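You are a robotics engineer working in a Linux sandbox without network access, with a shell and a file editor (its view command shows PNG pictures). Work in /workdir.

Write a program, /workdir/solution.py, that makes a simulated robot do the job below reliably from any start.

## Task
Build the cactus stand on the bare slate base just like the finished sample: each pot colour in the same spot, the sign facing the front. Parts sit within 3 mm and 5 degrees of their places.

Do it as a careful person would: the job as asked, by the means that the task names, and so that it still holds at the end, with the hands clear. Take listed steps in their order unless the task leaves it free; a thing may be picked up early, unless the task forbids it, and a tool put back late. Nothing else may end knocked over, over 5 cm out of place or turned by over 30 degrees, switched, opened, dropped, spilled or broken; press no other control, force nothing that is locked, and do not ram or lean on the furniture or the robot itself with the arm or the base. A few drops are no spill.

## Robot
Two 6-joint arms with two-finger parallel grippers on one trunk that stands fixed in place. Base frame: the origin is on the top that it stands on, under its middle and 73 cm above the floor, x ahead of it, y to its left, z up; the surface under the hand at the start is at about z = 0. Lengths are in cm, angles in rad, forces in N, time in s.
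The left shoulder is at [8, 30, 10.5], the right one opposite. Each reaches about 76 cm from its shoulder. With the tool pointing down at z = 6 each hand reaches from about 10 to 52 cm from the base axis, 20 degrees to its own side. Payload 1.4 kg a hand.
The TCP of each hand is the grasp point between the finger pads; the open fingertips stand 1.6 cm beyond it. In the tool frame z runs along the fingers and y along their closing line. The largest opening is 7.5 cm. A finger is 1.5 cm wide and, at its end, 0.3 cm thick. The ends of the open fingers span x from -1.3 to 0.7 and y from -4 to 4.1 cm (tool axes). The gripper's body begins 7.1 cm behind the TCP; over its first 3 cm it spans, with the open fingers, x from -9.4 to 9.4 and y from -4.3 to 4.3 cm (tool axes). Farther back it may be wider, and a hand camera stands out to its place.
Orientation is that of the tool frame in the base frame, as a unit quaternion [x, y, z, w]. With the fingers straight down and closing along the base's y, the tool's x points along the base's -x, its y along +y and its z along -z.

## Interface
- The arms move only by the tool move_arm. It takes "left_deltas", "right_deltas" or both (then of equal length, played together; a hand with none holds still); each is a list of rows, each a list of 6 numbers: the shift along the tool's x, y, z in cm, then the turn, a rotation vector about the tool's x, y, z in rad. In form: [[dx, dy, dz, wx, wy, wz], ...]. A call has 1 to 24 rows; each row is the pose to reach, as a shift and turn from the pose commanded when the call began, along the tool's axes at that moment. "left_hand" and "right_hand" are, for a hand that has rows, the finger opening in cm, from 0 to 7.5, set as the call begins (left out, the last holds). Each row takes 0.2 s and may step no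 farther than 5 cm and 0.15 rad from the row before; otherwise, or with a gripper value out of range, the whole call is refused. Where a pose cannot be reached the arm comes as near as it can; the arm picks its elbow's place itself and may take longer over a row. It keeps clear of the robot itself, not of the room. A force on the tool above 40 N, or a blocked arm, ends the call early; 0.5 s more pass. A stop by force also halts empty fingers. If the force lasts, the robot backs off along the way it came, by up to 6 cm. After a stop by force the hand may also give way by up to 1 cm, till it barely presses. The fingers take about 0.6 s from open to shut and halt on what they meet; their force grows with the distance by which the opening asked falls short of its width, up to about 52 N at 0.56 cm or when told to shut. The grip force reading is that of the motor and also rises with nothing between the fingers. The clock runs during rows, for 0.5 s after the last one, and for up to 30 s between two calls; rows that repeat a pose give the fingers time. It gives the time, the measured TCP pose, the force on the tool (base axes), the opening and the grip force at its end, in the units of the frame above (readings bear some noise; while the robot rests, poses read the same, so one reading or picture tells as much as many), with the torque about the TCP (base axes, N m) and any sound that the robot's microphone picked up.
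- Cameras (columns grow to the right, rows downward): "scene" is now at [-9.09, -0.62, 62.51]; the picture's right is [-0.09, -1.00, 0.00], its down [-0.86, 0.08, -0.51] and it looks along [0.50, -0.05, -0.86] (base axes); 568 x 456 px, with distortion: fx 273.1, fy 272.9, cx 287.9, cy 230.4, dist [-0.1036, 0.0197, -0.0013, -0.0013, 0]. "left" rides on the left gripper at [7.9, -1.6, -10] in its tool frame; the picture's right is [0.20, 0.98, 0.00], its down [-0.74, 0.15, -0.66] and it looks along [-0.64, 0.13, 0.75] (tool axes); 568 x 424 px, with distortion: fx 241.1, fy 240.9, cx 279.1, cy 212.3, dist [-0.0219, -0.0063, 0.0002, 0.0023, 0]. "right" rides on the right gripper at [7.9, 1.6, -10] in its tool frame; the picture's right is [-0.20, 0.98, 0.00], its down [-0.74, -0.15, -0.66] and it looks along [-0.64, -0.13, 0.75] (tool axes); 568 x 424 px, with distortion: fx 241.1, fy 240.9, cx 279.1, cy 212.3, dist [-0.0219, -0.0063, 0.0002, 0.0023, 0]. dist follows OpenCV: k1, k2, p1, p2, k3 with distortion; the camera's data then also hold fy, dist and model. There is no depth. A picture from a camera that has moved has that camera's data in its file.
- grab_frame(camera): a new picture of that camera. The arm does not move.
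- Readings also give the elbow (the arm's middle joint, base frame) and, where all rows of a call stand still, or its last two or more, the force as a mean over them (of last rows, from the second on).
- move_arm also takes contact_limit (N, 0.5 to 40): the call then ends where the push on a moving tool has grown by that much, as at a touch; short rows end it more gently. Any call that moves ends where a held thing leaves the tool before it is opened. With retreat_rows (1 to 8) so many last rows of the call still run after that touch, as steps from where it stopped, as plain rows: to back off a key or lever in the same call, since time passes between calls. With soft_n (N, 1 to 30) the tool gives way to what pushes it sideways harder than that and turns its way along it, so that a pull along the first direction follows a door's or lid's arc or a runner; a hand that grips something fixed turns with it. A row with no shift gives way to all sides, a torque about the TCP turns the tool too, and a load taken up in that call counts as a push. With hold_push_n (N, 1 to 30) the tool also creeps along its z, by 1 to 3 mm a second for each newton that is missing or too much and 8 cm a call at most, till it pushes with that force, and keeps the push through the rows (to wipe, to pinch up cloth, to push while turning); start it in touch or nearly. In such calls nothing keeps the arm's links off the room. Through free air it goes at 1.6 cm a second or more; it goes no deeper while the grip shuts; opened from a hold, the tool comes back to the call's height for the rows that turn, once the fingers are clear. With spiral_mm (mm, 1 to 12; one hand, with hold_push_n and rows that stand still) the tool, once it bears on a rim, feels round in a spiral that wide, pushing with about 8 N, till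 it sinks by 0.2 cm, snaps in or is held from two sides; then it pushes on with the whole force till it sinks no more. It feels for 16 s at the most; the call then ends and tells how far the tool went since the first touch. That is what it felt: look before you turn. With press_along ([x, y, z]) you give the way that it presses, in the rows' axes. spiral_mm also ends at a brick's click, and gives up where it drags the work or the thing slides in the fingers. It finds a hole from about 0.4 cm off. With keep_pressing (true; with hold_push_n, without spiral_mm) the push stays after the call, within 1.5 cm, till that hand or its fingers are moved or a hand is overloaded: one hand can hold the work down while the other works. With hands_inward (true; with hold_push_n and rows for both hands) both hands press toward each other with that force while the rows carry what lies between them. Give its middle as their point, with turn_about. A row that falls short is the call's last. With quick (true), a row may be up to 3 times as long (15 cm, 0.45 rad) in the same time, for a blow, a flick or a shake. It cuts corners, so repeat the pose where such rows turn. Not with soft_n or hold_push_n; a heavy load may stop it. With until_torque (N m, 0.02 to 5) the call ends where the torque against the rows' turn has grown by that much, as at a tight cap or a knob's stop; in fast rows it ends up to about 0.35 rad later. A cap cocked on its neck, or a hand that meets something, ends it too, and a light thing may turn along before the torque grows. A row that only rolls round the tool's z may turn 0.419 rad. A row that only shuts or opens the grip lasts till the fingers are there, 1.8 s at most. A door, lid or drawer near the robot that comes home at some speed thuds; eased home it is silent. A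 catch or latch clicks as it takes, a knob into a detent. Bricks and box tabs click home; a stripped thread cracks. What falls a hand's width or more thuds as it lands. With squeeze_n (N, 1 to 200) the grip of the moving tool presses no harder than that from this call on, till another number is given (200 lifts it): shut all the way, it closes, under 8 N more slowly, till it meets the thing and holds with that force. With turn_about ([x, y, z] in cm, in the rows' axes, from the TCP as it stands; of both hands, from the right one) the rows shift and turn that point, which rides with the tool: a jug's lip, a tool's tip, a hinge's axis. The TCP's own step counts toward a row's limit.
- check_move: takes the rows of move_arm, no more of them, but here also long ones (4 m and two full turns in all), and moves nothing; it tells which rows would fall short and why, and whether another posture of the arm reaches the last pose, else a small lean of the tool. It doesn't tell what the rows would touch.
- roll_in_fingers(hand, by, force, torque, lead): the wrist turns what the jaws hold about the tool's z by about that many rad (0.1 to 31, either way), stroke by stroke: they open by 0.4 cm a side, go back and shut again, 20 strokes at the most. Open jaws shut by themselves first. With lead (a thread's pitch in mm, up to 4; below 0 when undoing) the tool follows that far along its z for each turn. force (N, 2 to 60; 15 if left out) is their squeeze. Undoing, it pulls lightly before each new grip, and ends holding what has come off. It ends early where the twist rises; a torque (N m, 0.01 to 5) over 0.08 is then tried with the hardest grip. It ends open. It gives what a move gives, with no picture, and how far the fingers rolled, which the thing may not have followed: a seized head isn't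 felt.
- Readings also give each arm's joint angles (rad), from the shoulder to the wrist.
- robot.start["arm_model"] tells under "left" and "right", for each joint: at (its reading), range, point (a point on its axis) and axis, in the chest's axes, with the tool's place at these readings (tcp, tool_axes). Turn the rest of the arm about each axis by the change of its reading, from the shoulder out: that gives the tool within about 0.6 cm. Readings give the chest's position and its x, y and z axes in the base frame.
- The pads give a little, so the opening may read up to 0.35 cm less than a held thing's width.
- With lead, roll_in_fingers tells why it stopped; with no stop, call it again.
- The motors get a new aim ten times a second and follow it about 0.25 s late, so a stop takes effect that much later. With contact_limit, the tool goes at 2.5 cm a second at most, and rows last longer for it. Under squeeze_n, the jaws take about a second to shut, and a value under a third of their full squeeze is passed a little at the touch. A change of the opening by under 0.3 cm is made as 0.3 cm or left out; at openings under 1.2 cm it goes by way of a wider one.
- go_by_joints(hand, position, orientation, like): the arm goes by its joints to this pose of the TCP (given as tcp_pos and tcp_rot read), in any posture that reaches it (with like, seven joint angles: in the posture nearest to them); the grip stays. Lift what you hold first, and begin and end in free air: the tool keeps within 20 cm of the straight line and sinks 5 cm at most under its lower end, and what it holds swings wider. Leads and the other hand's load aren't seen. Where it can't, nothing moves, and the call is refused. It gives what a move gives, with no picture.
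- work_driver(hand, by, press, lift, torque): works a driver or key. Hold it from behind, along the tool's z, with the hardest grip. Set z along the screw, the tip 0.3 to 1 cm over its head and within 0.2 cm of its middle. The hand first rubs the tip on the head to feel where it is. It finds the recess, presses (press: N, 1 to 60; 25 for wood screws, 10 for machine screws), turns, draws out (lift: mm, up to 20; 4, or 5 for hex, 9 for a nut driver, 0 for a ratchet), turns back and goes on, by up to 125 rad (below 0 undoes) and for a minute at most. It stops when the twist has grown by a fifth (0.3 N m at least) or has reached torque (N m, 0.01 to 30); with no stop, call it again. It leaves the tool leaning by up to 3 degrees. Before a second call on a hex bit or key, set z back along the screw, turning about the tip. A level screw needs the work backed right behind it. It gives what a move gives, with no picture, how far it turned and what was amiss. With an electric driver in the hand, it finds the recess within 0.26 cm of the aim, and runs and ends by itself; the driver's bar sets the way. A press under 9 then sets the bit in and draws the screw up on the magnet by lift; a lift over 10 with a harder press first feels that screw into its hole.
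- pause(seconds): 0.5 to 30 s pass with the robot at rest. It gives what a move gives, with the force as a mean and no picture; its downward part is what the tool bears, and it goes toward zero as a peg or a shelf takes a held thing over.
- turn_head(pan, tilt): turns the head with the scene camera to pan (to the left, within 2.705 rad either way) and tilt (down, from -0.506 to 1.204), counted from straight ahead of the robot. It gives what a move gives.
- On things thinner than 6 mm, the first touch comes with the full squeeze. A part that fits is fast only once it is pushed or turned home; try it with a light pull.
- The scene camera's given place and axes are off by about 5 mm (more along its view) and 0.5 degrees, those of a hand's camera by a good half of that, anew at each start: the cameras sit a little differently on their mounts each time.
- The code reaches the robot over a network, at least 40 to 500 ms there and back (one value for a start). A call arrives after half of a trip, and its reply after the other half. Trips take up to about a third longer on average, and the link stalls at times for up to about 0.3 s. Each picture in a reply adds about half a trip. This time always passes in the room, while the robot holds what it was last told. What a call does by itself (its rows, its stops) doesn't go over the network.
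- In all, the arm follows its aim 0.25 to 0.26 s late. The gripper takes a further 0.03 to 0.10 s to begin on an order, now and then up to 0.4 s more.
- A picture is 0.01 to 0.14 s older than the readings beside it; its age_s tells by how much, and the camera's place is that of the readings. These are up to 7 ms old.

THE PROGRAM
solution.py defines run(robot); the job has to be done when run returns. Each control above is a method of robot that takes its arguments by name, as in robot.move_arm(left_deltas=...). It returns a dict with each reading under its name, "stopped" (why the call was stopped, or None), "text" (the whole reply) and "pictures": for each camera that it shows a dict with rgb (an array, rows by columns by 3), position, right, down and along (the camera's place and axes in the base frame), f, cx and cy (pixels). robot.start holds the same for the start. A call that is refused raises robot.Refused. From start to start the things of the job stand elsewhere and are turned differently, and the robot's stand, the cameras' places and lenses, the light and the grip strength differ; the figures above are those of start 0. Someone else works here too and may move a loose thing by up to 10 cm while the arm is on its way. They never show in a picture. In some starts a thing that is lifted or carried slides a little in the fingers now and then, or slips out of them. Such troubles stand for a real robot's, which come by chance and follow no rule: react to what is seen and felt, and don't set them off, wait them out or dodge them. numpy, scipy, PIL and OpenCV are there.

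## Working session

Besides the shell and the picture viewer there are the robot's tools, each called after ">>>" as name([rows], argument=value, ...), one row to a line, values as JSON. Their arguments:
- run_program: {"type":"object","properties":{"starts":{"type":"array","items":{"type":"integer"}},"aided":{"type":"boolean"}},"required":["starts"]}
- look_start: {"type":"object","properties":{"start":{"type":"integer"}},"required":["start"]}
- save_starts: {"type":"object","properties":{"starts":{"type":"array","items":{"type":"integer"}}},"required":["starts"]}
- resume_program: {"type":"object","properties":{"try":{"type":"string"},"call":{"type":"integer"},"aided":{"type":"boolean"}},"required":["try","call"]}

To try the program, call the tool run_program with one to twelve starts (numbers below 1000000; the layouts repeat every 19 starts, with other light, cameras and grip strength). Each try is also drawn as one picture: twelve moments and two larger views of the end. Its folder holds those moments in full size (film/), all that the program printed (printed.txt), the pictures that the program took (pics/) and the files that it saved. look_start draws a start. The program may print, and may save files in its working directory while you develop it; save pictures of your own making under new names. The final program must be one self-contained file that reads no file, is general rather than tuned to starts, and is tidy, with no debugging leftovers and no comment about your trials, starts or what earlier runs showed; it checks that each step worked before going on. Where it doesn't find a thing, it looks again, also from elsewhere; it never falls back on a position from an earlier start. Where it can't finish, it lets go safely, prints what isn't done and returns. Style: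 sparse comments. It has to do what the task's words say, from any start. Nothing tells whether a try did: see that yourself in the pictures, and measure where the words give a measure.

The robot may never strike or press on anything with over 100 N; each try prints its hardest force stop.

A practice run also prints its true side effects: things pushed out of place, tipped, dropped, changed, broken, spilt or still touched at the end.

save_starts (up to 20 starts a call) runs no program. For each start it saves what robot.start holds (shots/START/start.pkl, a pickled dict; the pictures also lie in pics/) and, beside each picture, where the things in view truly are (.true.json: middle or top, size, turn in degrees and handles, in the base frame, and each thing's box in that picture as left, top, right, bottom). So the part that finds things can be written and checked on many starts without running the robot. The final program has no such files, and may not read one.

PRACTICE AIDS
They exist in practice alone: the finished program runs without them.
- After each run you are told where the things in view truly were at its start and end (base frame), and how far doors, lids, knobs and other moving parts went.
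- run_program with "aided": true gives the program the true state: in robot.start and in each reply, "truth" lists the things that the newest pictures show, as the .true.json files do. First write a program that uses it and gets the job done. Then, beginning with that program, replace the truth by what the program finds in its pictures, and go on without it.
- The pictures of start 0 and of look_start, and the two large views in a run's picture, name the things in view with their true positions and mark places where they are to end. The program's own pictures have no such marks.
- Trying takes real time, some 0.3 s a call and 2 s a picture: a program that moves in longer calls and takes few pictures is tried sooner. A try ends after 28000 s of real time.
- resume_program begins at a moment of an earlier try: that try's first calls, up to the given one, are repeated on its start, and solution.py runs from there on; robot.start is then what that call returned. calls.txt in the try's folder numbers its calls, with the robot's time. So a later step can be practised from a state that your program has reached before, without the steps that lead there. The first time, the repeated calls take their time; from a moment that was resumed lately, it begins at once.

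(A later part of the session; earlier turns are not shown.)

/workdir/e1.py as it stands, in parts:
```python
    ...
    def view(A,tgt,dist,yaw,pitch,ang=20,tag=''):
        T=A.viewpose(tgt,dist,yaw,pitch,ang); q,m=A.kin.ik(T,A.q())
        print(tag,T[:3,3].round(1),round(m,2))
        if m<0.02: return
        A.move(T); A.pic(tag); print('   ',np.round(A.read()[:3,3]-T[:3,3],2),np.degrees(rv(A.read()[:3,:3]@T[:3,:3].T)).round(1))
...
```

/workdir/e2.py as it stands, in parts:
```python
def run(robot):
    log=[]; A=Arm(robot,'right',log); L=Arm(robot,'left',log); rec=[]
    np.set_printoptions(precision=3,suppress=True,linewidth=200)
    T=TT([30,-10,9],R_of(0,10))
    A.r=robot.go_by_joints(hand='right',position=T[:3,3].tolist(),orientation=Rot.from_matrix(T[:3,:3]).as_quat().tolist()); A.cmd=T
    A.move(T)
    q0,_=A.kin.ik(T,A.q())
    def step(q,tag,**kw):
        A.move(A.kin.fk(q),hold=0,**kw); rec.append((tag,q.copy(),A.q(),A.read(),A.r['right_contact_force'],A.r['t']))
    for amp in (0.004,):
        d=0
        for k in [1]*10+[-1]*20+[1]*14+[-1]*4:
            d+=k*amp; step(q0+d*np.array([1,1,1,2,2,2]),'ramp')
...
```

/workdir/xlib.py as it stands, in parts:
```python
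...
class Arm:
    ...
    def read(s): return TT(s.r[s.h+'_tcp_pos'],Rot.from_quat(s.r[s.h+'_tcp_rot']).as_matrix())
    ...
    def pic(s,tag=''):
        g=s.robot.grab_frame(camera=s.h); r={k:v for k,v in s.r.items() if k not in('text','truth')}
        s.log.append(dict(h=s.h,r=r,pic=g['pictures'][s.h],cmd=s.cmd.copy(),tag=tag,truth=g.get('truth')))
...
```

View /workdir/tmp/a.png

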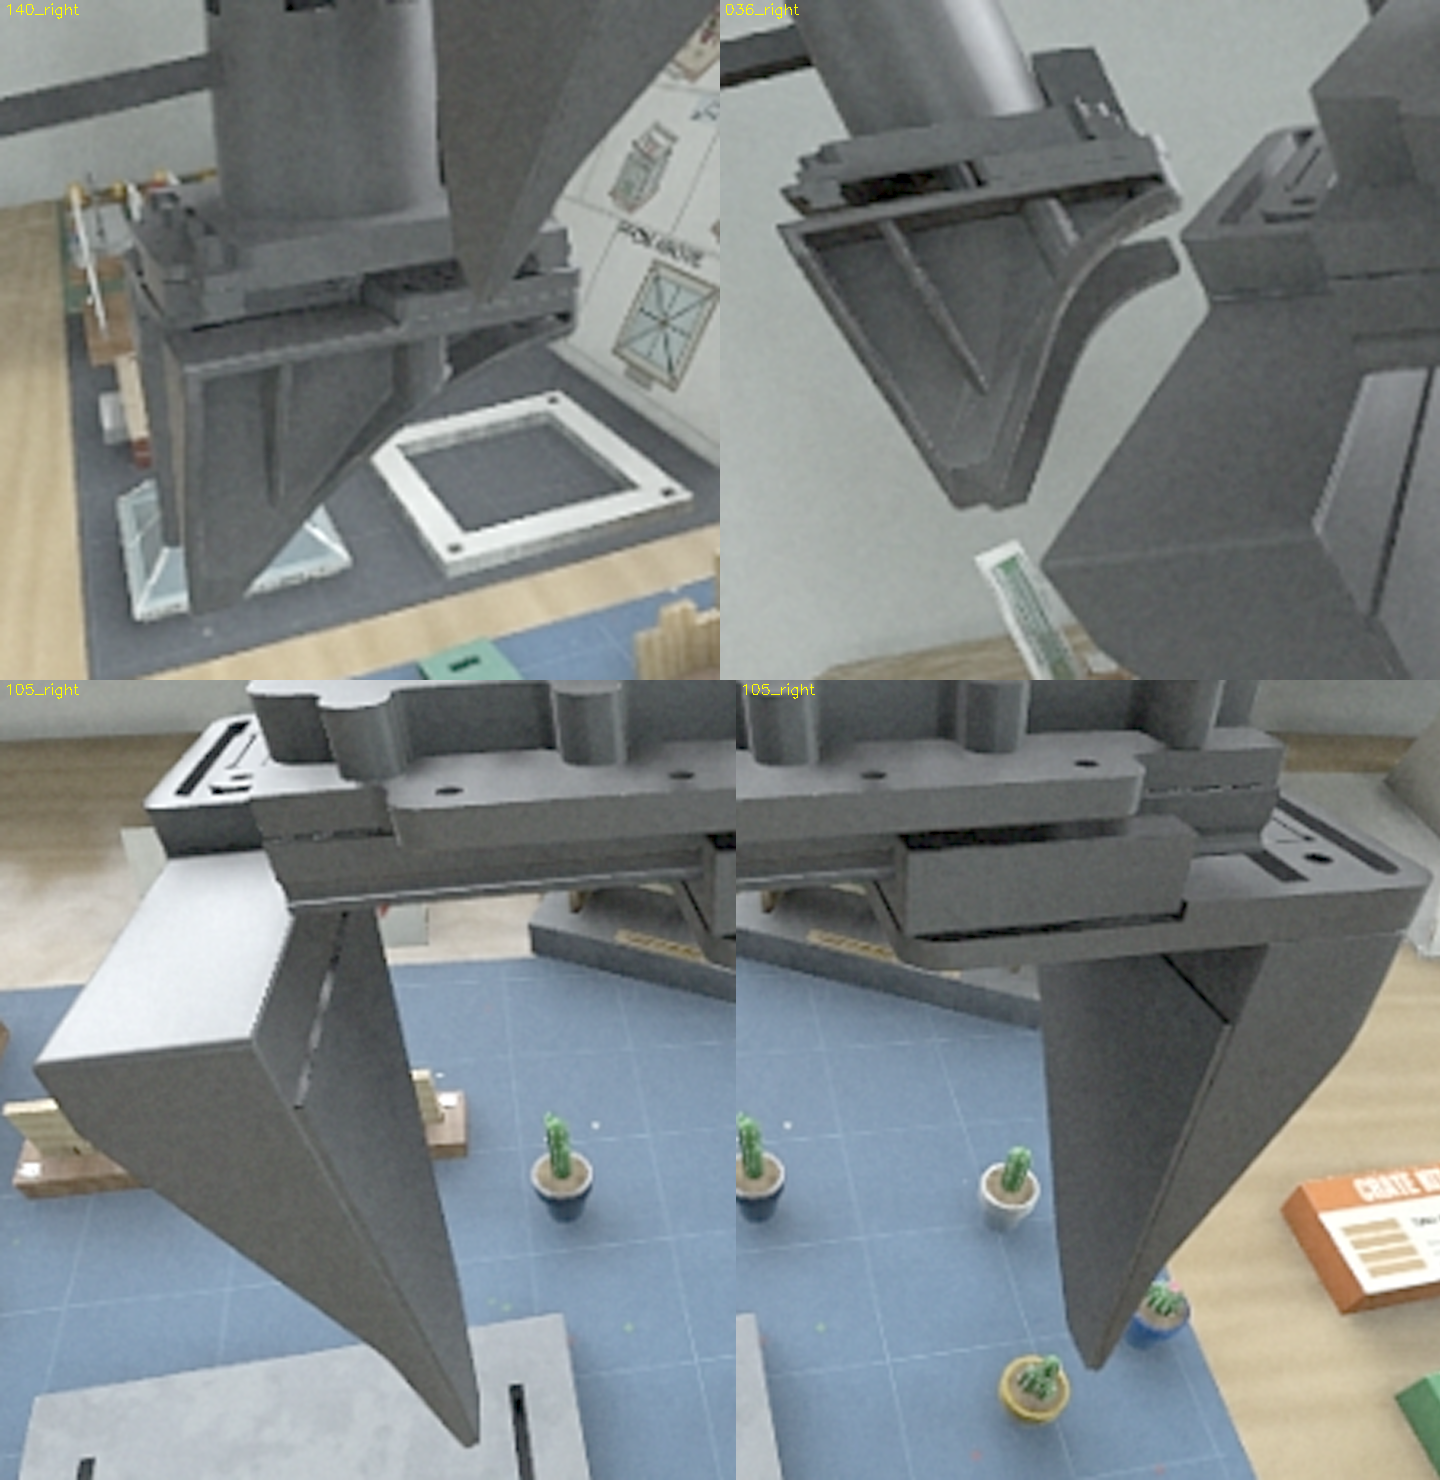

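```bash
cd /workdir; mkdir -p src; cat > src/a_geom.py <<'EOF'
import itertools

import cv2
import numpy as np
from scipy import ndimage
from scipy.optimize import linear_sum_assignment
from scipy.spatial import ConvexHull
from scipy.spatial.transform import Rotation

EX, EY, EZ = np.eye(3)
DEG = np.pi / 180


# ---------------------------------------------------------------- geometry

def unit(v):
    v = np.asarray(v, float)
    return v / (np.linalg.norm(v, axis=-1, keepdims=True) + 1e-12)


def rot(w):
    return Rotation.from_rotvec(w).as_matrix()


def rotvec(R):
    return Rotation.from_matrix(R).as_rotvec()


def pose(p=(0, 0, 0), R=None):
    T = np.eye(4)
    T[:3, 3] = p
    if R is not None:
        T[:3, :3] = R
    return T


def flat_pose(x, y, yaw, z=0.0):
    return pose((x, y, z), rot(EZ * yaw))


def inv(T):
    return pose(-T[:3, :3].T @ T[:3, 3], T[:3, :3].T)


def apply(T, P):
    return np.asarray(P, float) @ T[:3, :3].T + T[:3, 3]


def nudge(T, d):
    """T shifted and turned along its own axes."""
    return T @ pose(d[:3], rot(d[3:]))


def gap(A, B):
    """The nudge that takes A to B."""
    D = inv(A) @ B
    return np.r_[D[:3, 3], rotvec(D[:3, :3])]


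def shifted(T, d):
    return pose(T[:3, 3] + d, T[:3, :3])


def yaw_of(T):
    return np.arctan2(T[1, 0], T[0, 0])


def tilt_of(T):
    return np.arccos(np.clip(T[2, 2], -1, 1))


def wrap(a):
    return (a + np.pi) % (2 * np.pi) - np.pi


def tool_axes(yaw, lean=0.0):
    """Fingers down, heading along yaw, their tips swung ahead by lean."""
    return rot(EZ * yaw) @ rot(-EY * lean) @ np.diag([-1.0, 1.0, -1.0])


def spread(shift, turn):
    """Information matrix of a pose that is known to so many cm and degrees."""
    s = np.r_[np.ones(3) * shift, np.ones(3) * turn * DEG]
    return np.diag(1 / s ** 2)
EOF
cat > src/c_vision.py <<'EOF'


# ---------------------------------------------------------------- fitting shapes to pictures

class View:
    def __init__(self, pic):
        self.rgb = np.ascontiguousarray(pic["rgb"][..., :3]).astype(np.float32)
        self.h, self.w = self.rgb.shape[:2]
        self.f = np.array([pic["f"], pic.get("fy", pic["f"])], float)
        self.c = np.array([pic["cx"], pic["cy"]], float)
        self.dist = np.array(pic.get("dist", np.zeros(5)), float)
        axes = np.array([pic["right"], pic["down"], pic["along"]], float).T
        self.told = pose(pic["position"], Rotation.from_matrix(axes).as_matrix())
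        self.T = self.told.copy()

    def pixels(self, Q):
        """Pixels of points in the camera's frame; far off the picture if they are behind it."""
        z = np.maximum(Q[..., 2], 1e-3)
        x, y = Q[..., 0] / z, Q[..., 1] / z
        k1, k2, p1, p2, k3 = self.dist
        r = np.minimum(x * x + y * y, 3.0)
        g = 1 + r * (k1 + r * (k2 + r * k3))
        u = x * g + 2 * p1 * x * y + p2 * (r + 2 * x * x)
        v = y * g + 2 * p2 * x * y + p1 * (r + 2 * y * y)
        uv = np.stack([u, v], -1) * self.f + self.c
        return np.where((Q[..., 2:] > 0.5) & (r[..., None] < 3.0), uv, -1e4)

    def project(self, P):
        return self.pixels(apply(inv(self.T), P))

    def rays(self, uv):
        K = np.array([[self.f[0], 0, self.c[0]], [0, self.f[1], self.c[1]], [0, 0, 1]])
        n = cv2.undistortPoints(np.asarray(uv, float).reshape(-1, 1, 2), K, self.dist)[:, 0]
        return unit(np.c_[n, np.ones(len(n))]) @ self.T[:3, :3].T

    def on_level(self, uv, z):
        d = self.rays(uv)
        return self.T[:3, 3] + d * ((z - self.T[2, 3]) / d[:, 2])[:, None]

    def inside(self, uv, edge=3):
        return (uv[..., 0] > edge) & (uv[..., 0] < self.w - 1 - edge) & \
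               (uv[..., 1] > edge) & (uv[..., 1] < self.h - 1 - edge)

    def sample(self, uv, image=None):
        image = self.rgb if image is None else image
        m = np.asarray(uv, np.float32).reshape(-1, 2)
        n = len(m)
        m = np.pad(m, ((0, -n % 512 or 512), (0, 0))).reshape(-1, 512, 2)
        out = cv2.remap(image, m, None, cv2.INTER_LINEAR, borderMode=cv2.BORDER_REPLICATE)
        return out.reshape((-1,) + image.shape[2:])[:n].reshape(np.shape(uv)[:-1] + image.shape[2:])


class Body:
    """A shape at a pose in the room, or in the camera's frame if it rides with the hand."""

    def __init__(self, shape, T, info=None, rides=False, name=""):
        self.shape, self.T, self.info, self.rides, self.name = shape, T, info, rides, name
        self.seen = self.shown = 0

    def in_camera(self, view):
        return self.T if self.rides else inv(view.T) @ self.T

    def in_room(self, view):
        return view.T @ self.T if self.rides else self.T


def hidden(view, Q, bodies, own=None, margin=0.1):
    """Which of the points Q (camera's frame) lie behind one of the bodies."""
    out = np.zeros(len(Q), bool)
    for b in bodies:
        if not len(b.shape.planes) or not len(Q):
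            continue
        M = inv(b.in_camera(view))
        grow = -0.02 if b is own else margin + b.shape.halo
        d = apply(M, Q) - M[:3, 3]
        length = np.linalg.norm(d, axis=1)
        to = b.shape.centre - M[:3, 3]
        near = np.linalg.norm(np.cross(d, to), axis=1) < (b.shape.radius + 2 * abs(grow)) * length
        idx = np.flatnonzero(near & ~out)
        if not len(idx):
            continue
        N, off = b.shape.planes[..., :3], b.shape.planes[..., 3]
        start = N @ M[:3, 3] + off - grow
        slope = np.einsum("spk,nk->nsp", N, d[idx])
        slope = np.where(np.abs(slope) < 1e-9, 1e-9, slope)
        t = -start / slope
        enter = np.where(slope < 0, t, 0).max(2)
        leave = np.where(slope > 0, t, 9).min(2)
        stop = 1 - (0.03 if b is own else 2.5 * grow) / length[idx]
        out[idx] = ((enter < leave) & (enter < stop[:, None])).any(1)
    return out


def outline(view, body, bodies, margin=0.1):
    """The body's edge points that the view shows: places, tangents, outward ways and kinds."""
    C = body.in_camera(view)
    eye = inv(C)[:3, 3]
    P, D, N1, N2, kind, ids = body.shape.points(eye)
    look = unit(eye - P)
    f1, f2 = (N1 * look).sum(1), (N2 * look).sum(1)
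    keep = (np.maximum(f1, f2) > 0.04) & ((kind == SOLID) | (kind == RIM) | (f1 > 0.15))
    depth = np.linalg.norm(eye - P, axis=1)
    both = np.minimum(f1, f2) > 0.03
    kind = np.where((kind == SOLID) & both, CREASE, np.where(kind == RIM, SOLID, kind))
    out = np.where((f1 >= f2)[:, None] | (kind > CREASE)[:, None], N2, N1)
    face = np.where((f1 >= f2)[:, None] | (kind > CREASE)[:, None], N1, N2)
    out = unit(out - (out * face).sum(1)[:, None] * face)
    Q = apply(C, P)
    uv = view.pixels(Q)
    along = (view.pixels(Q + 0.01 * D @ C[:3, :3].T) - uv) / 0.01
    keep &= view.inside(uv) & (np.linalg.norm(along, axis=1) > 0.25 * view.f[0] / depth)
    idx = np.flatnonzero(keep)
    idx = idx[~hidden(view, Q[idx], bodies, body, margin)]
    P, Q, uv, along = P[idx], Q[idx], uv[idx], along[idx]
    size = np.linalg.norm(along, axis=1) * body.shape.step
    t = unit(along)
    n = np.c_[t[:, 1], -t[:, 0]]
    away = view.pixels(Q + 0.01 * out[idx] @ C[:3, :3].T) - uv
    n *= np.where((away * n).sum(1) < 0, -1, 1)[:, None]
    return dict(P=P, uv=uv, t=t, n=n, kind=kind[idx], size=size, ids=ids[idx])


def own_colour(view, body, e):
    """The body's colour as this camera shows it, as a unit vector."""
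    m = unit(body.shape.colour)
    k = e["kind"] <= DARK
    c = view.sample(e["uv"][k] - 2.5 * e["n"][k])
    c = unit(c[c.sum(1) > 90])
    for width in (0.13, 0.08, 0.06):
        near = c[np.linalg.norm(c - m, axis=1) < width]
        if len(near) >= 8:
            m = unit(np.median(near, 0))
    return m


def edge_strength(view, body, e, reach):
    """How much each place across each edge point looks like that edge."""
    s = np.arange(-reach - 3, reach + 3.01, 0.5)
    uv = e["uv"][:, None] + s[None, :, None] * e["n"][:, None]
    side = e["t"][:, None] * np.clip(e["size"] / 3, 0.5, 1.5)[:, None, None]
    I = (view.sample(uv) + view.sample(uv + side) + view.sample(uv - side)) / 3
    G = ndimage.gaussian_filter1d(I, 1.6, axis=1, order=1) * 2
    I = ndimage.gaussian_filter1d(I, 1.6, axis=1)
    m = own_colour(view, body, e)
    off = I - (I @ m)[..., None] * m
    angle = np.linalg.norm(off, axis=2) / (np.linalg.norm(I, axis=2) + 15)
    inner, outer = np.roll(angle, 4, 1), np.roll(angle, -4, 1)
    mine = 1 / (1 + (inner / 0.09) ** 4)
    rise = (G * unit(np.roll(off, -5, 1) - np.roll(off, 5, 1))).sum(2)
    bright = G @ m
    kind = e["kind"][:, None]
    S = np.select(
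        [kind == SOLID, kind == CREASE, kind == DARK, kind == WARM],
        [2.5 * rise * mine * np.clip((outer - inner) / 0.04, 0, 1),
         0.5 * np.abs(bright) * mine / (1 + (outer / 0.12) ** 4),
         -bright * mine,
         1.5 * (G @ np.array([0.7, 0.0, -0.7]))],
        np.linalg.norm(G, axis=2))
    S = np.where(view.inside(uv, 1), np.maximum(S, 0), 0)
    return s[6:-6], S[:, 6:-6]


def edge_offsets(s, S, width):
    peak = (S[:, 1:-1] >= S[:, :-2]) & (S[:, 1:-1] > S[:, 2:])
    score = np.where(peak, np.minimum(S[:, 1:-1], 25 + 0.2 * S[:, 1:-1]), 0) * np.exp(-0.5 * (s[1:-1] / width) ** 2)
    k = score.argmax(1) + 1
    i = np.arange(len(S))
    a, b, c = S[i, k - 1], S[i, k], S[i, k + 1]
    frac = 0.5 * (a - c) / np.minimum(a - 2 * b + c, -1e-6)
    return s[k] + 0.5 * np.clip(frac, -0.5, 0.5), np.where(score.max(1) > 0, b, 0)


def edge_slopes(view, body, e):
    """Pixels that each edge point moves outward per nudge of the body and of the camera."""
    C = body.in_camera(view)
    Q = apply(C, e["P"])
    g = np.stack([((view.pixels(Q + 0.001 * a) - e["uv"]) * e["n"]).sum(1) for a in np.eye(3)], 1) / 0.001
    gb = g @ C[:3, :3]
    return np.c_[gb, np.cross(e["P"], gb)], -np.c_[g, np.cross(Q, g)]


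def fit(view, bodies, others=(), cam_info=None, reaches=(8, 5, 3, 2, 2)):
    """Moves the camera (if cam_info is given) and the bodies that have an info onto the picture's edges."""
    everything = list(bodies) + list(others)
    free = [b for b in bodies if b.info is not None]
    n = 6 * len(free) + 6
    means = [view.T.copy()] + [b.T.copy() for b in free]
    prior = np.zeros((n, n))
    for k, info in enumerate([np.eye(6) * 1e12 if cam_info is None else cam_info] + [b.info for b in free]):
        prior[6 * k:6 * k + 6, 6 * k:6 * k + 6] = info
    H = prior
    for reach in reaches:
        rows, offs, weights, owners = [], [], [], []
        for b in bodies:
            e = outline(view, b, everything, 0.06 + 0.02 * reach)
            b.shown, b.seen, b.edges = len(e["P"]), 0, e
            if not b.shown:
                continue
            d, strength = edge_offsets(*edge_strength(view, b, e, reach), 0.6 * reach + 0.3)
            Jb, Jc = edge_slopes(view, b, e)
            J = np.zeros((len(d), n))
            if not b.rides:
                J[:, :6] = Jc
            if b in free:
                k = 6 + 6 * free.index(b)
                J[:, k:k + 6] = Jb
            w = np.where(strength > 2.5, strength ** 2 / (strength ** 2 + 64), 0) * np.minimum(e["size"] / 3, 1.5)
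            e["d"], e["w"] = d, w * np.where(e["kind"] == CREASE, 0.5, 1)
            rows.append(J), offs.append(d), weights.append(e["w"]), owners.append(b)
        if not rows:
            break
        J, d, w = np.vstack(rows), np.concatenate(offs), np.concatenate(weights)
        back = np.concatenate([gap(T, M) for T, M in zip([view.T] + [b.T for b in free], means)])
        x = np.zeros(n)
        for scale in np.array([1, 0.7, 0.5, 0.35, 0.3, 0.25, 0.25]) * reach:
            W = w / (1 + ((d - J @ x) / scale) ** 2) ** 2 / (0.3 * reach) ** 2
            H = prior + J.T @ (J * W[:, None])
            x = np.linalg.solve(H, J.T @ (W * d) + prior @ back)
        view.T = nudge(view.T, x[:6])
        for k, b in enumerate(free):
            b.T = nudge(b.T, x[6 * k + 6:6 * k + 12])
        for b, Jb in zip(owners, rows):
            e = b.edges
            e["d"] = e["d"] - Jb @ x
            e["good"] = (np.abs(e["d"]) < 0.9) & (e["w"] > 0)
            b.seen = int(e["good"].sum())
    cov = np.linalg.inv(H)
    view.cov = cov[:6, :6]
    for k, b in enumerate(free):
        b.cov = cov[6 * k + 6:6 * k + 12, 6 * k + 6:6 * k + 12]


def seek(view, bodies, others, info, move_camera, reach=24, rounds=2):
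    """Coarse search for the camera's pose, or the first body's, within what info allows."""
    rng = np.random.default_rng(0)
    everything = list(bodies) + list(others)
    start = (view.T if move_camera else bodies[0].T).copy()
    for _ in range(rounds):
        Js, Ss = [], []
        for b in bodies:
            e = outline(view, b, everything, 0.25)
            if len(e["P"]):
                s, S = edge_strength(view, b, e, reach)
                Js.append(edge_slopes(view, b, e)[1 if move_camera else 0])
                Ss.append(S / (S + 10) * np.minimum(e["size"] / 3, 1.5)[:, None])
        if not Js:
            return
        J, S = np.vstack(Js), np.vstack(Ss)
        pick = rng.permutation(len(J))[:300]
        J, S = J[pick], S[pick]
        back = gap(view.T if move_camera else bodies[0].T, start)
        mean, cov = np.zeros(6), np.linalg.inv(info)
        for blur in np.geomspace(reach / 5, 0.8, 7):
            B = np.pad(ndimage.gaussian_filter1d(S, 2 * blur, axis=1) * (1 + blur / 1.5), ((0, 0), (1, 1)))
            X = rng.multivariate_normal(mean, cov, 1200, method="cholesky")
            k = np.clip(np.round((X @ J.T + reach) * 2).astype(int) + 1, 0, B.shape[1] - 1)
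            score = B[np.arange(len(J)), k].sum(1) - 0.5 * np.einsum("ni,ij,nj->n", X - back, info, X - back)
            best = X[np.argsort(-score)[:30]]
            mean = best[:10].mean(0)
            cov = 1.5 * np.cov(best.T) + 0.05 * cov
        if move_camera:
            view.T = nudge(view.T, mean)
        else:
            bodies[0].T = nudge(bodies[0].T, mean)
        reach = max(8, reach // 2)
EOF
cat > src/b_shapes.py <<'EOF'


# ---------------------------------------------------------------- the kit and the gripper

SOLID, CREASE, DARK, WARM, PLAIN, RIM = range(6)


class Shape:
    """Edges to look for, and convex solids that hide what lies behind them."""

    def __init__(self, colour, step=0.2, halo=0.0):
        self.colour, self.step, self.halo = np.array(colour, float), step, halo
        self.lines, self.solids = [], []

    def line(self, a, b, n1, n2, kind=SOLID, trim=0.08):
        self.lines.append((np.array(a, float), np.array(b, float), unit(n1), unit(n2), kind, trim))

    def box(self, x, y, z):
        self.solids.append(np.array(list(itertools.product(x, y, z)), float))

    def loop(self, corners, normal, kind, inward=False, trim=0.08):
        """The border of a face whose corners run anticlockwise about its normal."""
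        for a, b in zip(corners, np.roll(corners, -1, 0)):
            self.line(a, b, normal, np.cross(b - a, normal) * (-1 if inward else 1), kind, trim)

    def prism(self, corners, depth):
        """The edges of a face swept along depth; its corners run anticlockwise about depth."""
        corners, depth = np.array(corners, float), np.array(depth, float)
        self.loop(corners + depth, unit(depth), SOLID)
        self.loop(corners[::-1], -unit(depth), SOLID)
        for a, b, c in zip(np.roll(corners, 1, 0), corners, np.roll(corners, -1, 0)):
            if np.cross(b - a, c - b) @ depth > 0:
                self.line(b, b + depth, np.cross(b - a, depth), np.cross(c - b, depth))

    def finish(self):
        rows = []
        for k, (a, b, n1, n2, kind, trim) in enumerate(self.lines):
            length = np.linalg.norm(b - a)
            count = max(1, int(round((length - 2 * trim) / self.step)))
            for t in (trim + (np.arange(count) + 0.5) / count * (length - 2 * trim)) / length:
                rows.append(np.r_[a + t * (b - a), (b - a) / length, n1, n2, kind, k, t])
        self.rows = np.array(rows).reshape(-1, 15)
        faces = [np.unique(ConvexHull(s).equations.round(5), axis=0) for s in self.solids]
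        most = max([len(f) for f in faces], default=0)
        self.planes = np.array([np.vstack([f] + [f[:1]] * (most - len(f))) for f in faces])
        self.corners = np.vstack(self.solids) if self.solids else np.zeros((1, 3))
        self.centre = (self.corners.min(0) + self.corners.max(0)) / 2
        self.radius = np.linalg.norm(self.corners - self.centre, axis=1).max()
        return self

    def points(self, eye):
        r = self.rows
        return r[:, :3], r[:, 3:6], r[:, 6:9], r[:, 9:12], r[:, 12].astype(int), r[:, 13:]


def rectangle(x, y, z):
    return np.array([(x[0], y[0], z), (x[1], y[0], z), (x[1], y[1], z), (x[0], y[1], z)], float)


def circle(x, y, z, r, n=20):
    a = np.arange(n) * 2 * np.pi / n
    return np.c_[x + r * np.cos(a), y + r * np.sin(a), np.full(n, z)]
EOF
cat > dev.py <<'EOF'
import pickle,glob,sys,os,time
for f in sorted(glob.glob('/workdir/src/[a-z]_*.py')): exec(compile(open(f).read(),f,'exec'))
np.set_printoptions(precision=3,suppress=True,linewidth=200)
def draw(view,bodies,others=(),sc=3,box=None,rot180=True,dots=True,gamma=0.8):
    im=cv2.resize((255*(view.rgb/255)**gamma).astype(np.uint8),None,fx=sc,fy=sc,interpolation=cv2.INTER_CUBIC)
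    allb=list(bodies)+list(others); pts=[]
    for b in bodies:
        e=outline(view,b,allb)
        if not len(e['P']): continue
        d,st=edge_offsets(*edge_strength(view,b,e,2),1.5); pts.append(e['uv'])
        for uv,dd,s in zip(e['uv'],d,st):
            c=(0,255,0) if (abs(dd)<0.9 and s>2.5) else (255,0,0)
            if dots: cv2.circle(im,tuple(np.round(((uv+.5)*sc-.5)*8).astype(int)),8,c,-1,cv2.LINE_AA,3)
    if box=='auto' and pts:
        p=np.vstack(pts); lo=np.maximum(p.min(0)-12,0); hi=p.max(0)+12; im=im[int(lo[1]*sc):int(hi[1]*sc),int(lo[0]*sc):int(hi[0]*sc)]
    if rot180: im=im[::-1,::-1]
    if box is not None and box!='auto': im=im[int(box[1]*sc):int(box[3]*sc),int(box[0]*sc):int(box[2]*sc)]
    return np.ascontiguousarray(im)
def save(ims,cols=2,f='/workdir/tmp/a.png'):
    ims=list(ims); H=max(i.shape[0] for i in ims);W=max(i.shape[1] for i in ims)
    ims=[np.pad(i,((0,H-i.shape[0]),(0,W-i.shape[1]),(0,0))) for i in ims]
    while len(ims)%cols: ims.append(ims[0]*0)
    cv2.imwrite(f,np.vstack([np.hstack(ims[i:i+cols]) for i in range(0,len(ims),cols)])[...,::-1].astype(np.uint8))
def rectify(v,T,w,h,s,ex=(0,-1,0),ey=(-1,0,0)):
    u,vv=np.meshgrid((np.arange(int(w*s))+.5)/s-w/2,(np.arange(int(h*s))+.5)/s-h/2)
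    P=apply(T,u[...,None]*np.array(ex)+vv[...,None]*np.array(ey)); m=v.project(P).astype(np.float32)
    return np.clip(cv2.remap(v.rgb,m,None,cv2.INTER_CUBIC),0,255).astype(np.uint8)
EOF
python3 -c "
from dev import *
log,rec=pickle.load(open('runs/007_start0/log.pkl','rb'))
ims=[]
for i in (0,4,10,1,5,11):
    e=log[i]; v=View(e['pic']); im=draw(v,[],sc=2.5,gamma=0.6)
    for x in range(0,568,20):
        cv2.line(im,(int(x*2.5),0),(int(x*2.5),1100),(255,255,0) if x%100==0 else (90,140,140),1); cv2.putText(im,str(x),(int(x*2.5),690),0,0.35,(255,0,0))
    for y in range(0,424,20):
        cv2.line(im,(0,int(y*2.5)),(1500,int(y*2.5)),(255,255,0) if y%100==0 else (90,140,140),1); cv2.putText(im,str(y),(190,int(y*2.5)),0,0.35,(255,0,0))
    ims.append(im[:700,180:1230])
save([ims[0],ims[3],ims[1],ims[4]])
"
```

```text
(no output)
```

View /workdir/tmp/a.png

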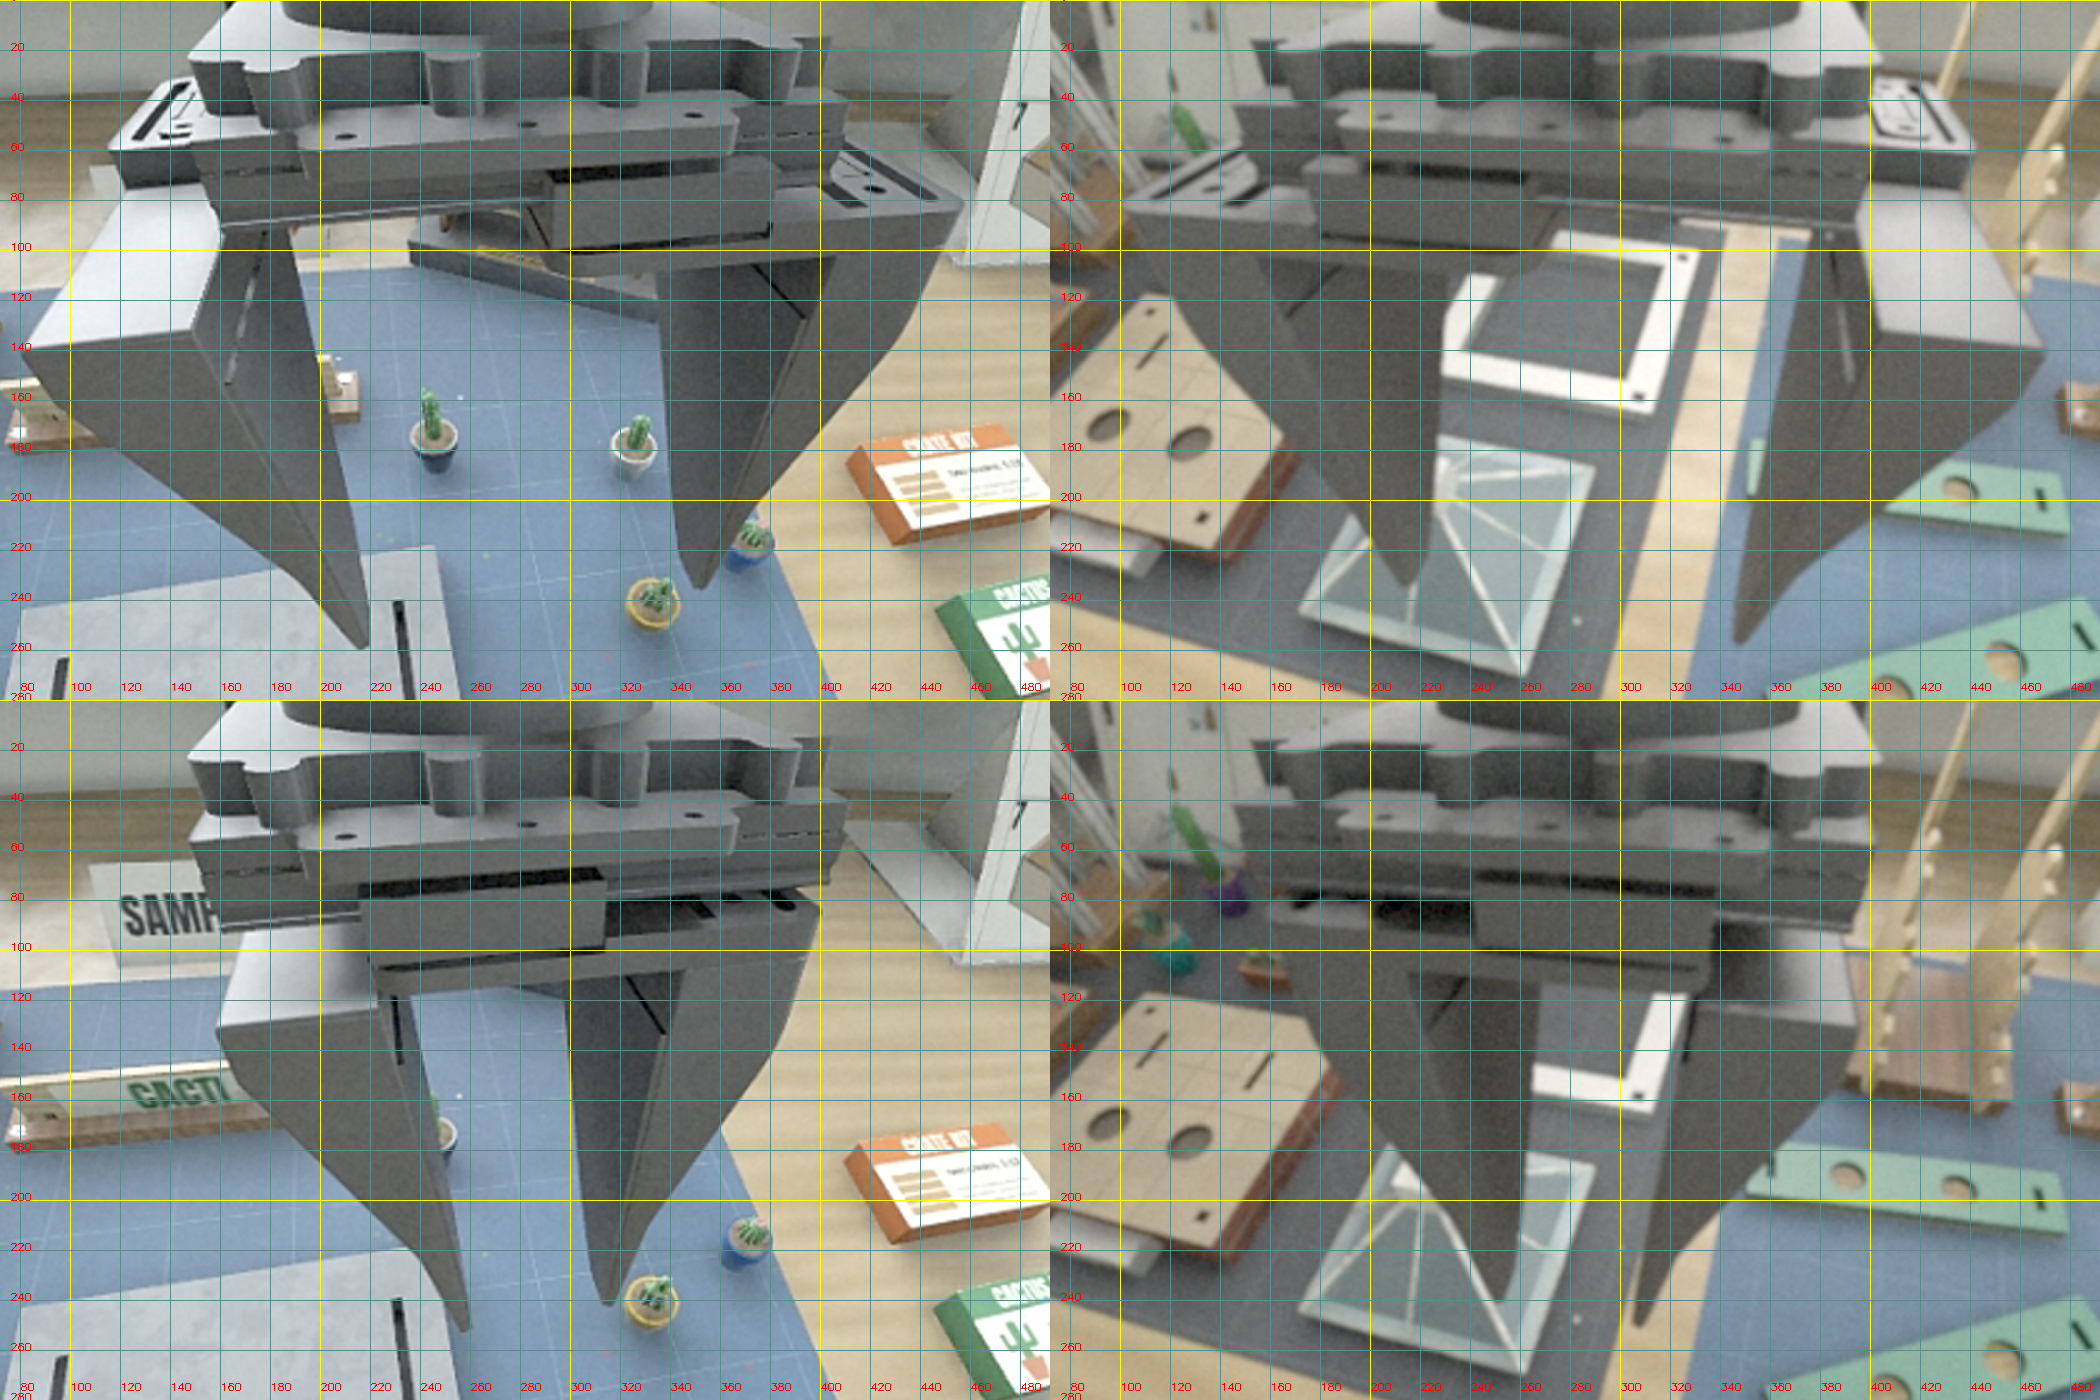

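```bash
cd /workdir; python3 -c "
from dev import *
log,rec=pickle.load(open('runs/007_start0/log.pkl','rb'))
for i in (0,1):
    e=log[i]; h=e['h']; r=e['r']; T=pose(r[h+'_tcp_pos'],Rotation.from_quat(r[h+'_tcp_rot']).as_matrix()); v=View(e['pic']); print(inv(T)@v.T)
e=log[0]; r=e['r']; v=View(e['pic']); T=pose(r['right_tcp_pos'],Rotation.from_quat(r['right_tcp_rot']).as_matrix()); v.T=inv(T)@v.T
def tri(a,b,sgn):
    d=v.rays([(567.5-a[0],423.5-a[1]),(567.5-b[0],423.5-b[1])]); o=[v.T[:3,3]-EY*sgn*3.75,v.T[:3,3]-EY*sgn*1.5]
    A=sum(np.eye(3)-np.outer(x,x) for x in d); p=np.linalg.solve(A,sum((np.eye(3)-np.outer(x,x))@y for x,y in zip(d,o))); return p
for n,a,b in [('tip in',(219,259),(259.5,252)),('tip out',(215.5,260),(256,253)),('knee',(192,233),(240,226)),('knee2',(96,163),(167,155)),('top out',(80,140),(158,131)),('top in',(148,132),(224,123)),('pad top',(164,153),(231,146))]: print('A',n,tri(a,b,1))
for n,a,b in [('tip in',(351,236),(314,242)),('tip out',(355,235),(317,241)),('tip far',(343.5,220),(309,227)),('knee',(372,205),(331,211)),('knee2',(435,132),(383,139)),('top out',(457,82),(400,86)),('pad top',(394,127),(337,134)),('bracket',(298,109),(222,117))]: print('B',n,tri(a,b,-1))
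def ony(a,y):
    d=v.rays([(567.5-a[0],423.5-a[1])])[0]; return v.T[:3,3]+d*(y-v.T[1,3])/d[1]
for a in [(219,259),(218,242),(203,160),(188,92),(164,153),(148,132),(160,95)]: print('A face',a,ony(a,3.75))
for a in [(351,236),(343.5,220),(337,150),(334,108),(394,127),(374,106),(406,103)]: print('B face',a,ony(a,-3.75))
def onx(a,x):
    d=v.rays([(567.5-a[0],423.5-a[1])])[0]; return v.T[:3,3]+d*(x-v.T[0,3])/d[0]
for a in [(160,93),(280,83),(404,73),(122,75),(115,59)]: print('body',a,onx(a,3.0),onx(a,1))
"
```

```text
[[ -0.204  -0.739  -0.642   7.87 ]
 [  0.979  -0.154  -0.133   1.665]
 [ -0.001  -0.656   0.755 -10.052]
 [  0.      0.      0.      1.   ]]
[[  0.203  -0.74   -0.642   7.879]
 [  0.979   0.152   0.134  -1.711]
 [ -0.002  -0.656   0.755 -10.069]
 [  0.      0.      0.      1.   ]]
A tip in [0.494 0.31  1.736]
A tip out [0.484 0.513 1.792]
A knee [ 0.422  1.017 -0.795]
A knee2 [ 0.416  2.805 -5.196]
A top out [ 0.507  2.724 -6.124]
A top in [ 0.666  0.704 -6.22 ]
A pad top [ 0.325  0.66  -5.189]
B tip in [0.614 0.163 1.554]
B tip out [0.817 0.076 1.191]
B tip far [-0.661  0.121  1.699]
B knee [ 0.44  -0.591 -0.787]
B knee2 [ 0.743 -1.976 -5.015]
B top out [ 0.384 -2.235 -6.776]
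B pad top [ 0.634 -0.118 -5.373]
B bracket [ 1.025  3.696 -6.616]
A face (219, 259) [1.446 3.75  0.208]
A face (218, 242) [0.546 3.75  0.062]
A face (203, 160) [-2.148  3.75  -2.988]
A face (188, 92) [-3.541  3.75  -5.605]
A face (164, 153) [ 2.131  3.75  -6.368]
A face (148, 132) [ 2.488  3.75  -7.181]
A face (160, 95) [ 0.574  3.75  -7.2  ]
B face (351, 236) [ 0.404 -3.75   1.925]
B face (343.5, 220) [-0.888 -3.75   1.949]
B face (337, 150) [-3.67  -3.75  -1.457]
B face (334, 108) [-5.058 -3.75  -3.426]
B face (394, 127) [ 0.783 -3.75  -5.483]
B face (374, 106) [-0.901 -3.75  -5.482]
B face (406, 103) [ 0.963 -3.75  -6.457]
body (160, 93) [ 3.     3.044 -8.183] [ 1.     3.61  -7.416]
body (280, 83) [ 3.     0.818 -8.171] [ 1.     0.47  -7.399]
body (404, 73) [ 3.    -1.844 -8.188] [ 1.    -3.285 -7.422]
body (122, 75) [ 3.     3.536 -8.538] [ 1.     4.304 -7.917]
body (115, 59) [ 3.     3.529 -8.786] [ 1.     4.295 -8.266]
```

```bash
cd /workdir; python3 - <<'EOF'
import re
s=open('src/b_shapes.py').read()
s=s.replace("SOLID, CREASE, DARK, WARM, PLAIN, RIM = range(6)","SOLID, CREASE, DARK, WARM, PLAIN, RIM, LIMB = range(7)")
open('src/b_shapes.py','w').write(s)
s=open('src/c_vision.py').read()
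old=s[s.index("    keep = (np.maximum(f1, f2) > 0.04)"):s.index("    Q = apply(C, P)\n    uv = view.pixels(Q)")]
new='''    front, both = np.maximum(f1, f2) > 0.04, np.minimum(f1, f2) > 0.03
    keep = np.select([kind == SOLID, kind == LIMB], [front, front & (np.minimum(f1, f2) < -0.02)], f1 > 0.15)
    first = ((f1 >= f2) | ((kind != SOLID) & (kind != LIMB)))[:, None]
    face, out = np.where(first, N1, N2), np.where(first, N2, N1)
    out = unit(out - (out * face).sum(1)[:, None] * face)
    kind = np.where((kind == SOLID) & both, CREASE, np.where(kind == RIM, SOLID, kind))
    depth = np.linalg.norm(eye - P, axis=1)
'''
s=s.replace(old,new)
open('src/c_vision.py','w').write(s)
EOF
cat >> dev.py <<'EOF'
from scipy.optimize import least_squares
def refit(build,par,obs,names=None,iters=3,reach=3,fixed=(),prior=None,verbose=True):
    """build(par,item)->shape ; obs: list of dict(view,body,others,key(pose group),dof mask,item)"""
    keys=[k for k in par if k not in fixed]
    groups=list(dict.fromkeys(o['key'] for o in obs)); mask={o['key']:np.array(o.get('dof',[1]*6),bool) for o in obs}
    for it in range(iters):
        data=[]
        for o in obs:
            b=o['body']; b.shape=build(par,o.get('item')); v=o['view']
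            e=outline(v,b,[b]+list(o.get('others',())))
            if not len(e['P']): continue
            d,st=edge_offsets(*edge_strength(v,b,e,reach),0.6*reach+.3); ok=st>3
            w=(st**2/(st**2+64)*np.minimum(e['size']/3,1.5)*np.where(e['kind']==CREASE,.5,1))**.5
            data.append((o,e['ids'][ok],(e['uv']+d[:,None]*e['n'])[ok],e['n'][ok],w[ok],b.in_camera(v)))
        def res(x):
            p=dict(par); p.update(zip(keys,x)); cache={}; out=[]
            for o,ids,tg,n,w,C in data:
                k=o.get('item')
                if k not in cache:
                    sh=build(p,k,False); cache[k]=np.array([l[0] for l in sh.lines]),np.array([l[1] for l in sh.lines])
                A,B=cache[k]; i=ids[:,0].astype(int); P=A[i]+ids[:,1:]*(B[i]-A[i])
                g=len(keys)+6*groups.index(o['key'])
                out.append(((o['view'].pixels(apply(nudge(C,x[g:g+6]*mask[o['key']]),P))-tg)*n).sum(1)*w)
            out.append((x[:len(keys)]-[par[k] for k in keys])*3); out.append(x[len(keys):]*0.1)
            return np.concatenate(out)
        x0=np.r_[[par[k] for k in keys],np.zeros(6*len(groups))]
        r=least_squares(res,x0,loss='cauchy',f_scale=0.5,max_nfev=12)
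        par.update(zip(keys,r.x)); done=set()
        for o in obs:
            g=len(keys)+6*groups.index(o['key'])
            if id(o['body']) not in done: o['body'].T=nudge(o['body'].T,r.x[g:g+6]*mask[o['key']]); done.add(id(o['body']))
            o['body'].shape=build(par,o.get('item'))
    sd=np.sqrt(np.diag(np.linalg.inv(r.jac.T@r.jac)))*0.5
    if verbose: print('n',len(r.fun),'mad',np.median(np.abs(r.fun)).round(3),' '.join(f'{k}={par[k]:.3f}({s:.3f})' for k,s in zip(keys,sd)))
    return par
def tcp_of(r,h): return pose(r[h+'_tcp_pos'],Rotation.from_quat(r[h+'_tcp_rot']).as_matrix())
def mount(h):
    s=1 if h=='right' else -1
    return pose([7.9,1.64*s,-10.05],Rotation.from_matrix(np.array([[-.203*s,.979,0],[-.7395,-.153*s,-.656],[-.642,-.133*s,.755]]).T).as_matrix())
EOF
cat > g1.py <<'EOF'
from dev import *
def build(p,item,fin=True):
    w,h=item; S=Shape((1,1,1),0.2)
    for s in (1,-1):
        V=lambda x,y,z:np.array([x,s*(w/2+y),z])
        xn=p['xn']
        inner=[V(xn,0,p['zt']),V(p['xn2'],0,-5)]
        far=[V(p['xf0'],0,p['zt']),V(p['xf1'],0,0),V(p['xf2'],0,-3.)]
        outer=[V(xn,p['t0'],p['zt']),V(xn,p['t1'],p['z1']),V(p['xn2'],p['t2'],-5.0)]
        S.line(*inner,-s*EY,EX,LIMB,0.15)
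        for a,b in zip(far,far[1:]): S.line(a,b,-s*EY,np.cross(b-a,-EY)*np.sign(np.cross(b-a,-EY)[2]),LIMB,0.15)
        for a,b in zip(outer,outer[1:]): n=np.cross(b-a,EX); S.line(a,b,EX,n*np.sign(n[1]*s),LIMB,0.15)
        S.line(inner[0],far[0],-s*EY,EZ,LIMB,0.15)
        S.line(inner[0],outer[0],EX,EZ,LIMB,0.05)
        if fin:
            S.solids.append(np.array([inner[0],far[0],far[1],far[2],inner[1],outer[0],outer[1],V(xn,0.7,-5)]))
    return S.finish() if fin else S
if __name__=='__main__':
    log,rec=pickle.load(open('runs/007_start0/log.pkl','rb'))
    par=dict(xn=.55,xn2=.55,zt=1.6,xf0=-.75,xf1=-1.8,xf2=-4,t0=.2,t1=.72,z1=-.8,t2=2.35)
    obs=[]
    M={h:inv(mount(h)) for h in ('left','right')}
    M['right']=nudge(M['right'],[-.05,.25,0,0,0,0]); M['left']=nudge(M['left'],[0,0,0,0,0,0])
    for e in log[:14]:
        h=e['h']; w=e['r'][h+'_gripper_width']
        obs.append(dict(view=View(e['pic']),body=Body(build(par,(w,h)),M[h].copy(),rides=True),key=h,item=(w,h),dof=[1,1,1,1,1,1]))
    for h in M:
        o=[o for o in obs if o['key']==h]
        b=o[2]['body']; b.info=spread(.3,.2); fit(o[2]['view'],[b],reaches=(10,8,5,3))
        for k in o: k['body'].T=b.T.copy()
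    refit(build,par,obs,reach=6,fixed=('xn','zt')); refit(build,par,obs,reach=3,fixed=('xn','zt'))
    for o in obs[:2]: print(o['key'],gap(inv(mount(o['key'])),o['body'].T))
    save([draw(obs[i]['view'],[obs[i]['body']],sc=2,box=(70,70,480,280)) for i in (0,1,4,5,10,11)])
EOF
python3 g1.py
```

```text
n 1584 mad 0.176 xn2=0.482(0.034) xf0=-0.519(0.040) xf1=-1.968(0.029) xf2=-3.762(0.054) t0=0.275(0.007) t1=0.745(0.009) z1=-1.135(0.032) t2=2.377(0.013)
n 1516 mad 0.153 xn2=0.487(0.033) xf0=-0.512(0.040) xf1=-1.960(0.029) xf2=-3.753(0.054) t0=0.275(0.007) t1=0.748(0.009) z1=-1.133(0.031) t2=2.379(0.013)
right [ 0.09   0.195  0.006  0.001 -0.004  0.001]
left [ 0.11   0.438  0.022 -0.    -0.007 -0.005]
```

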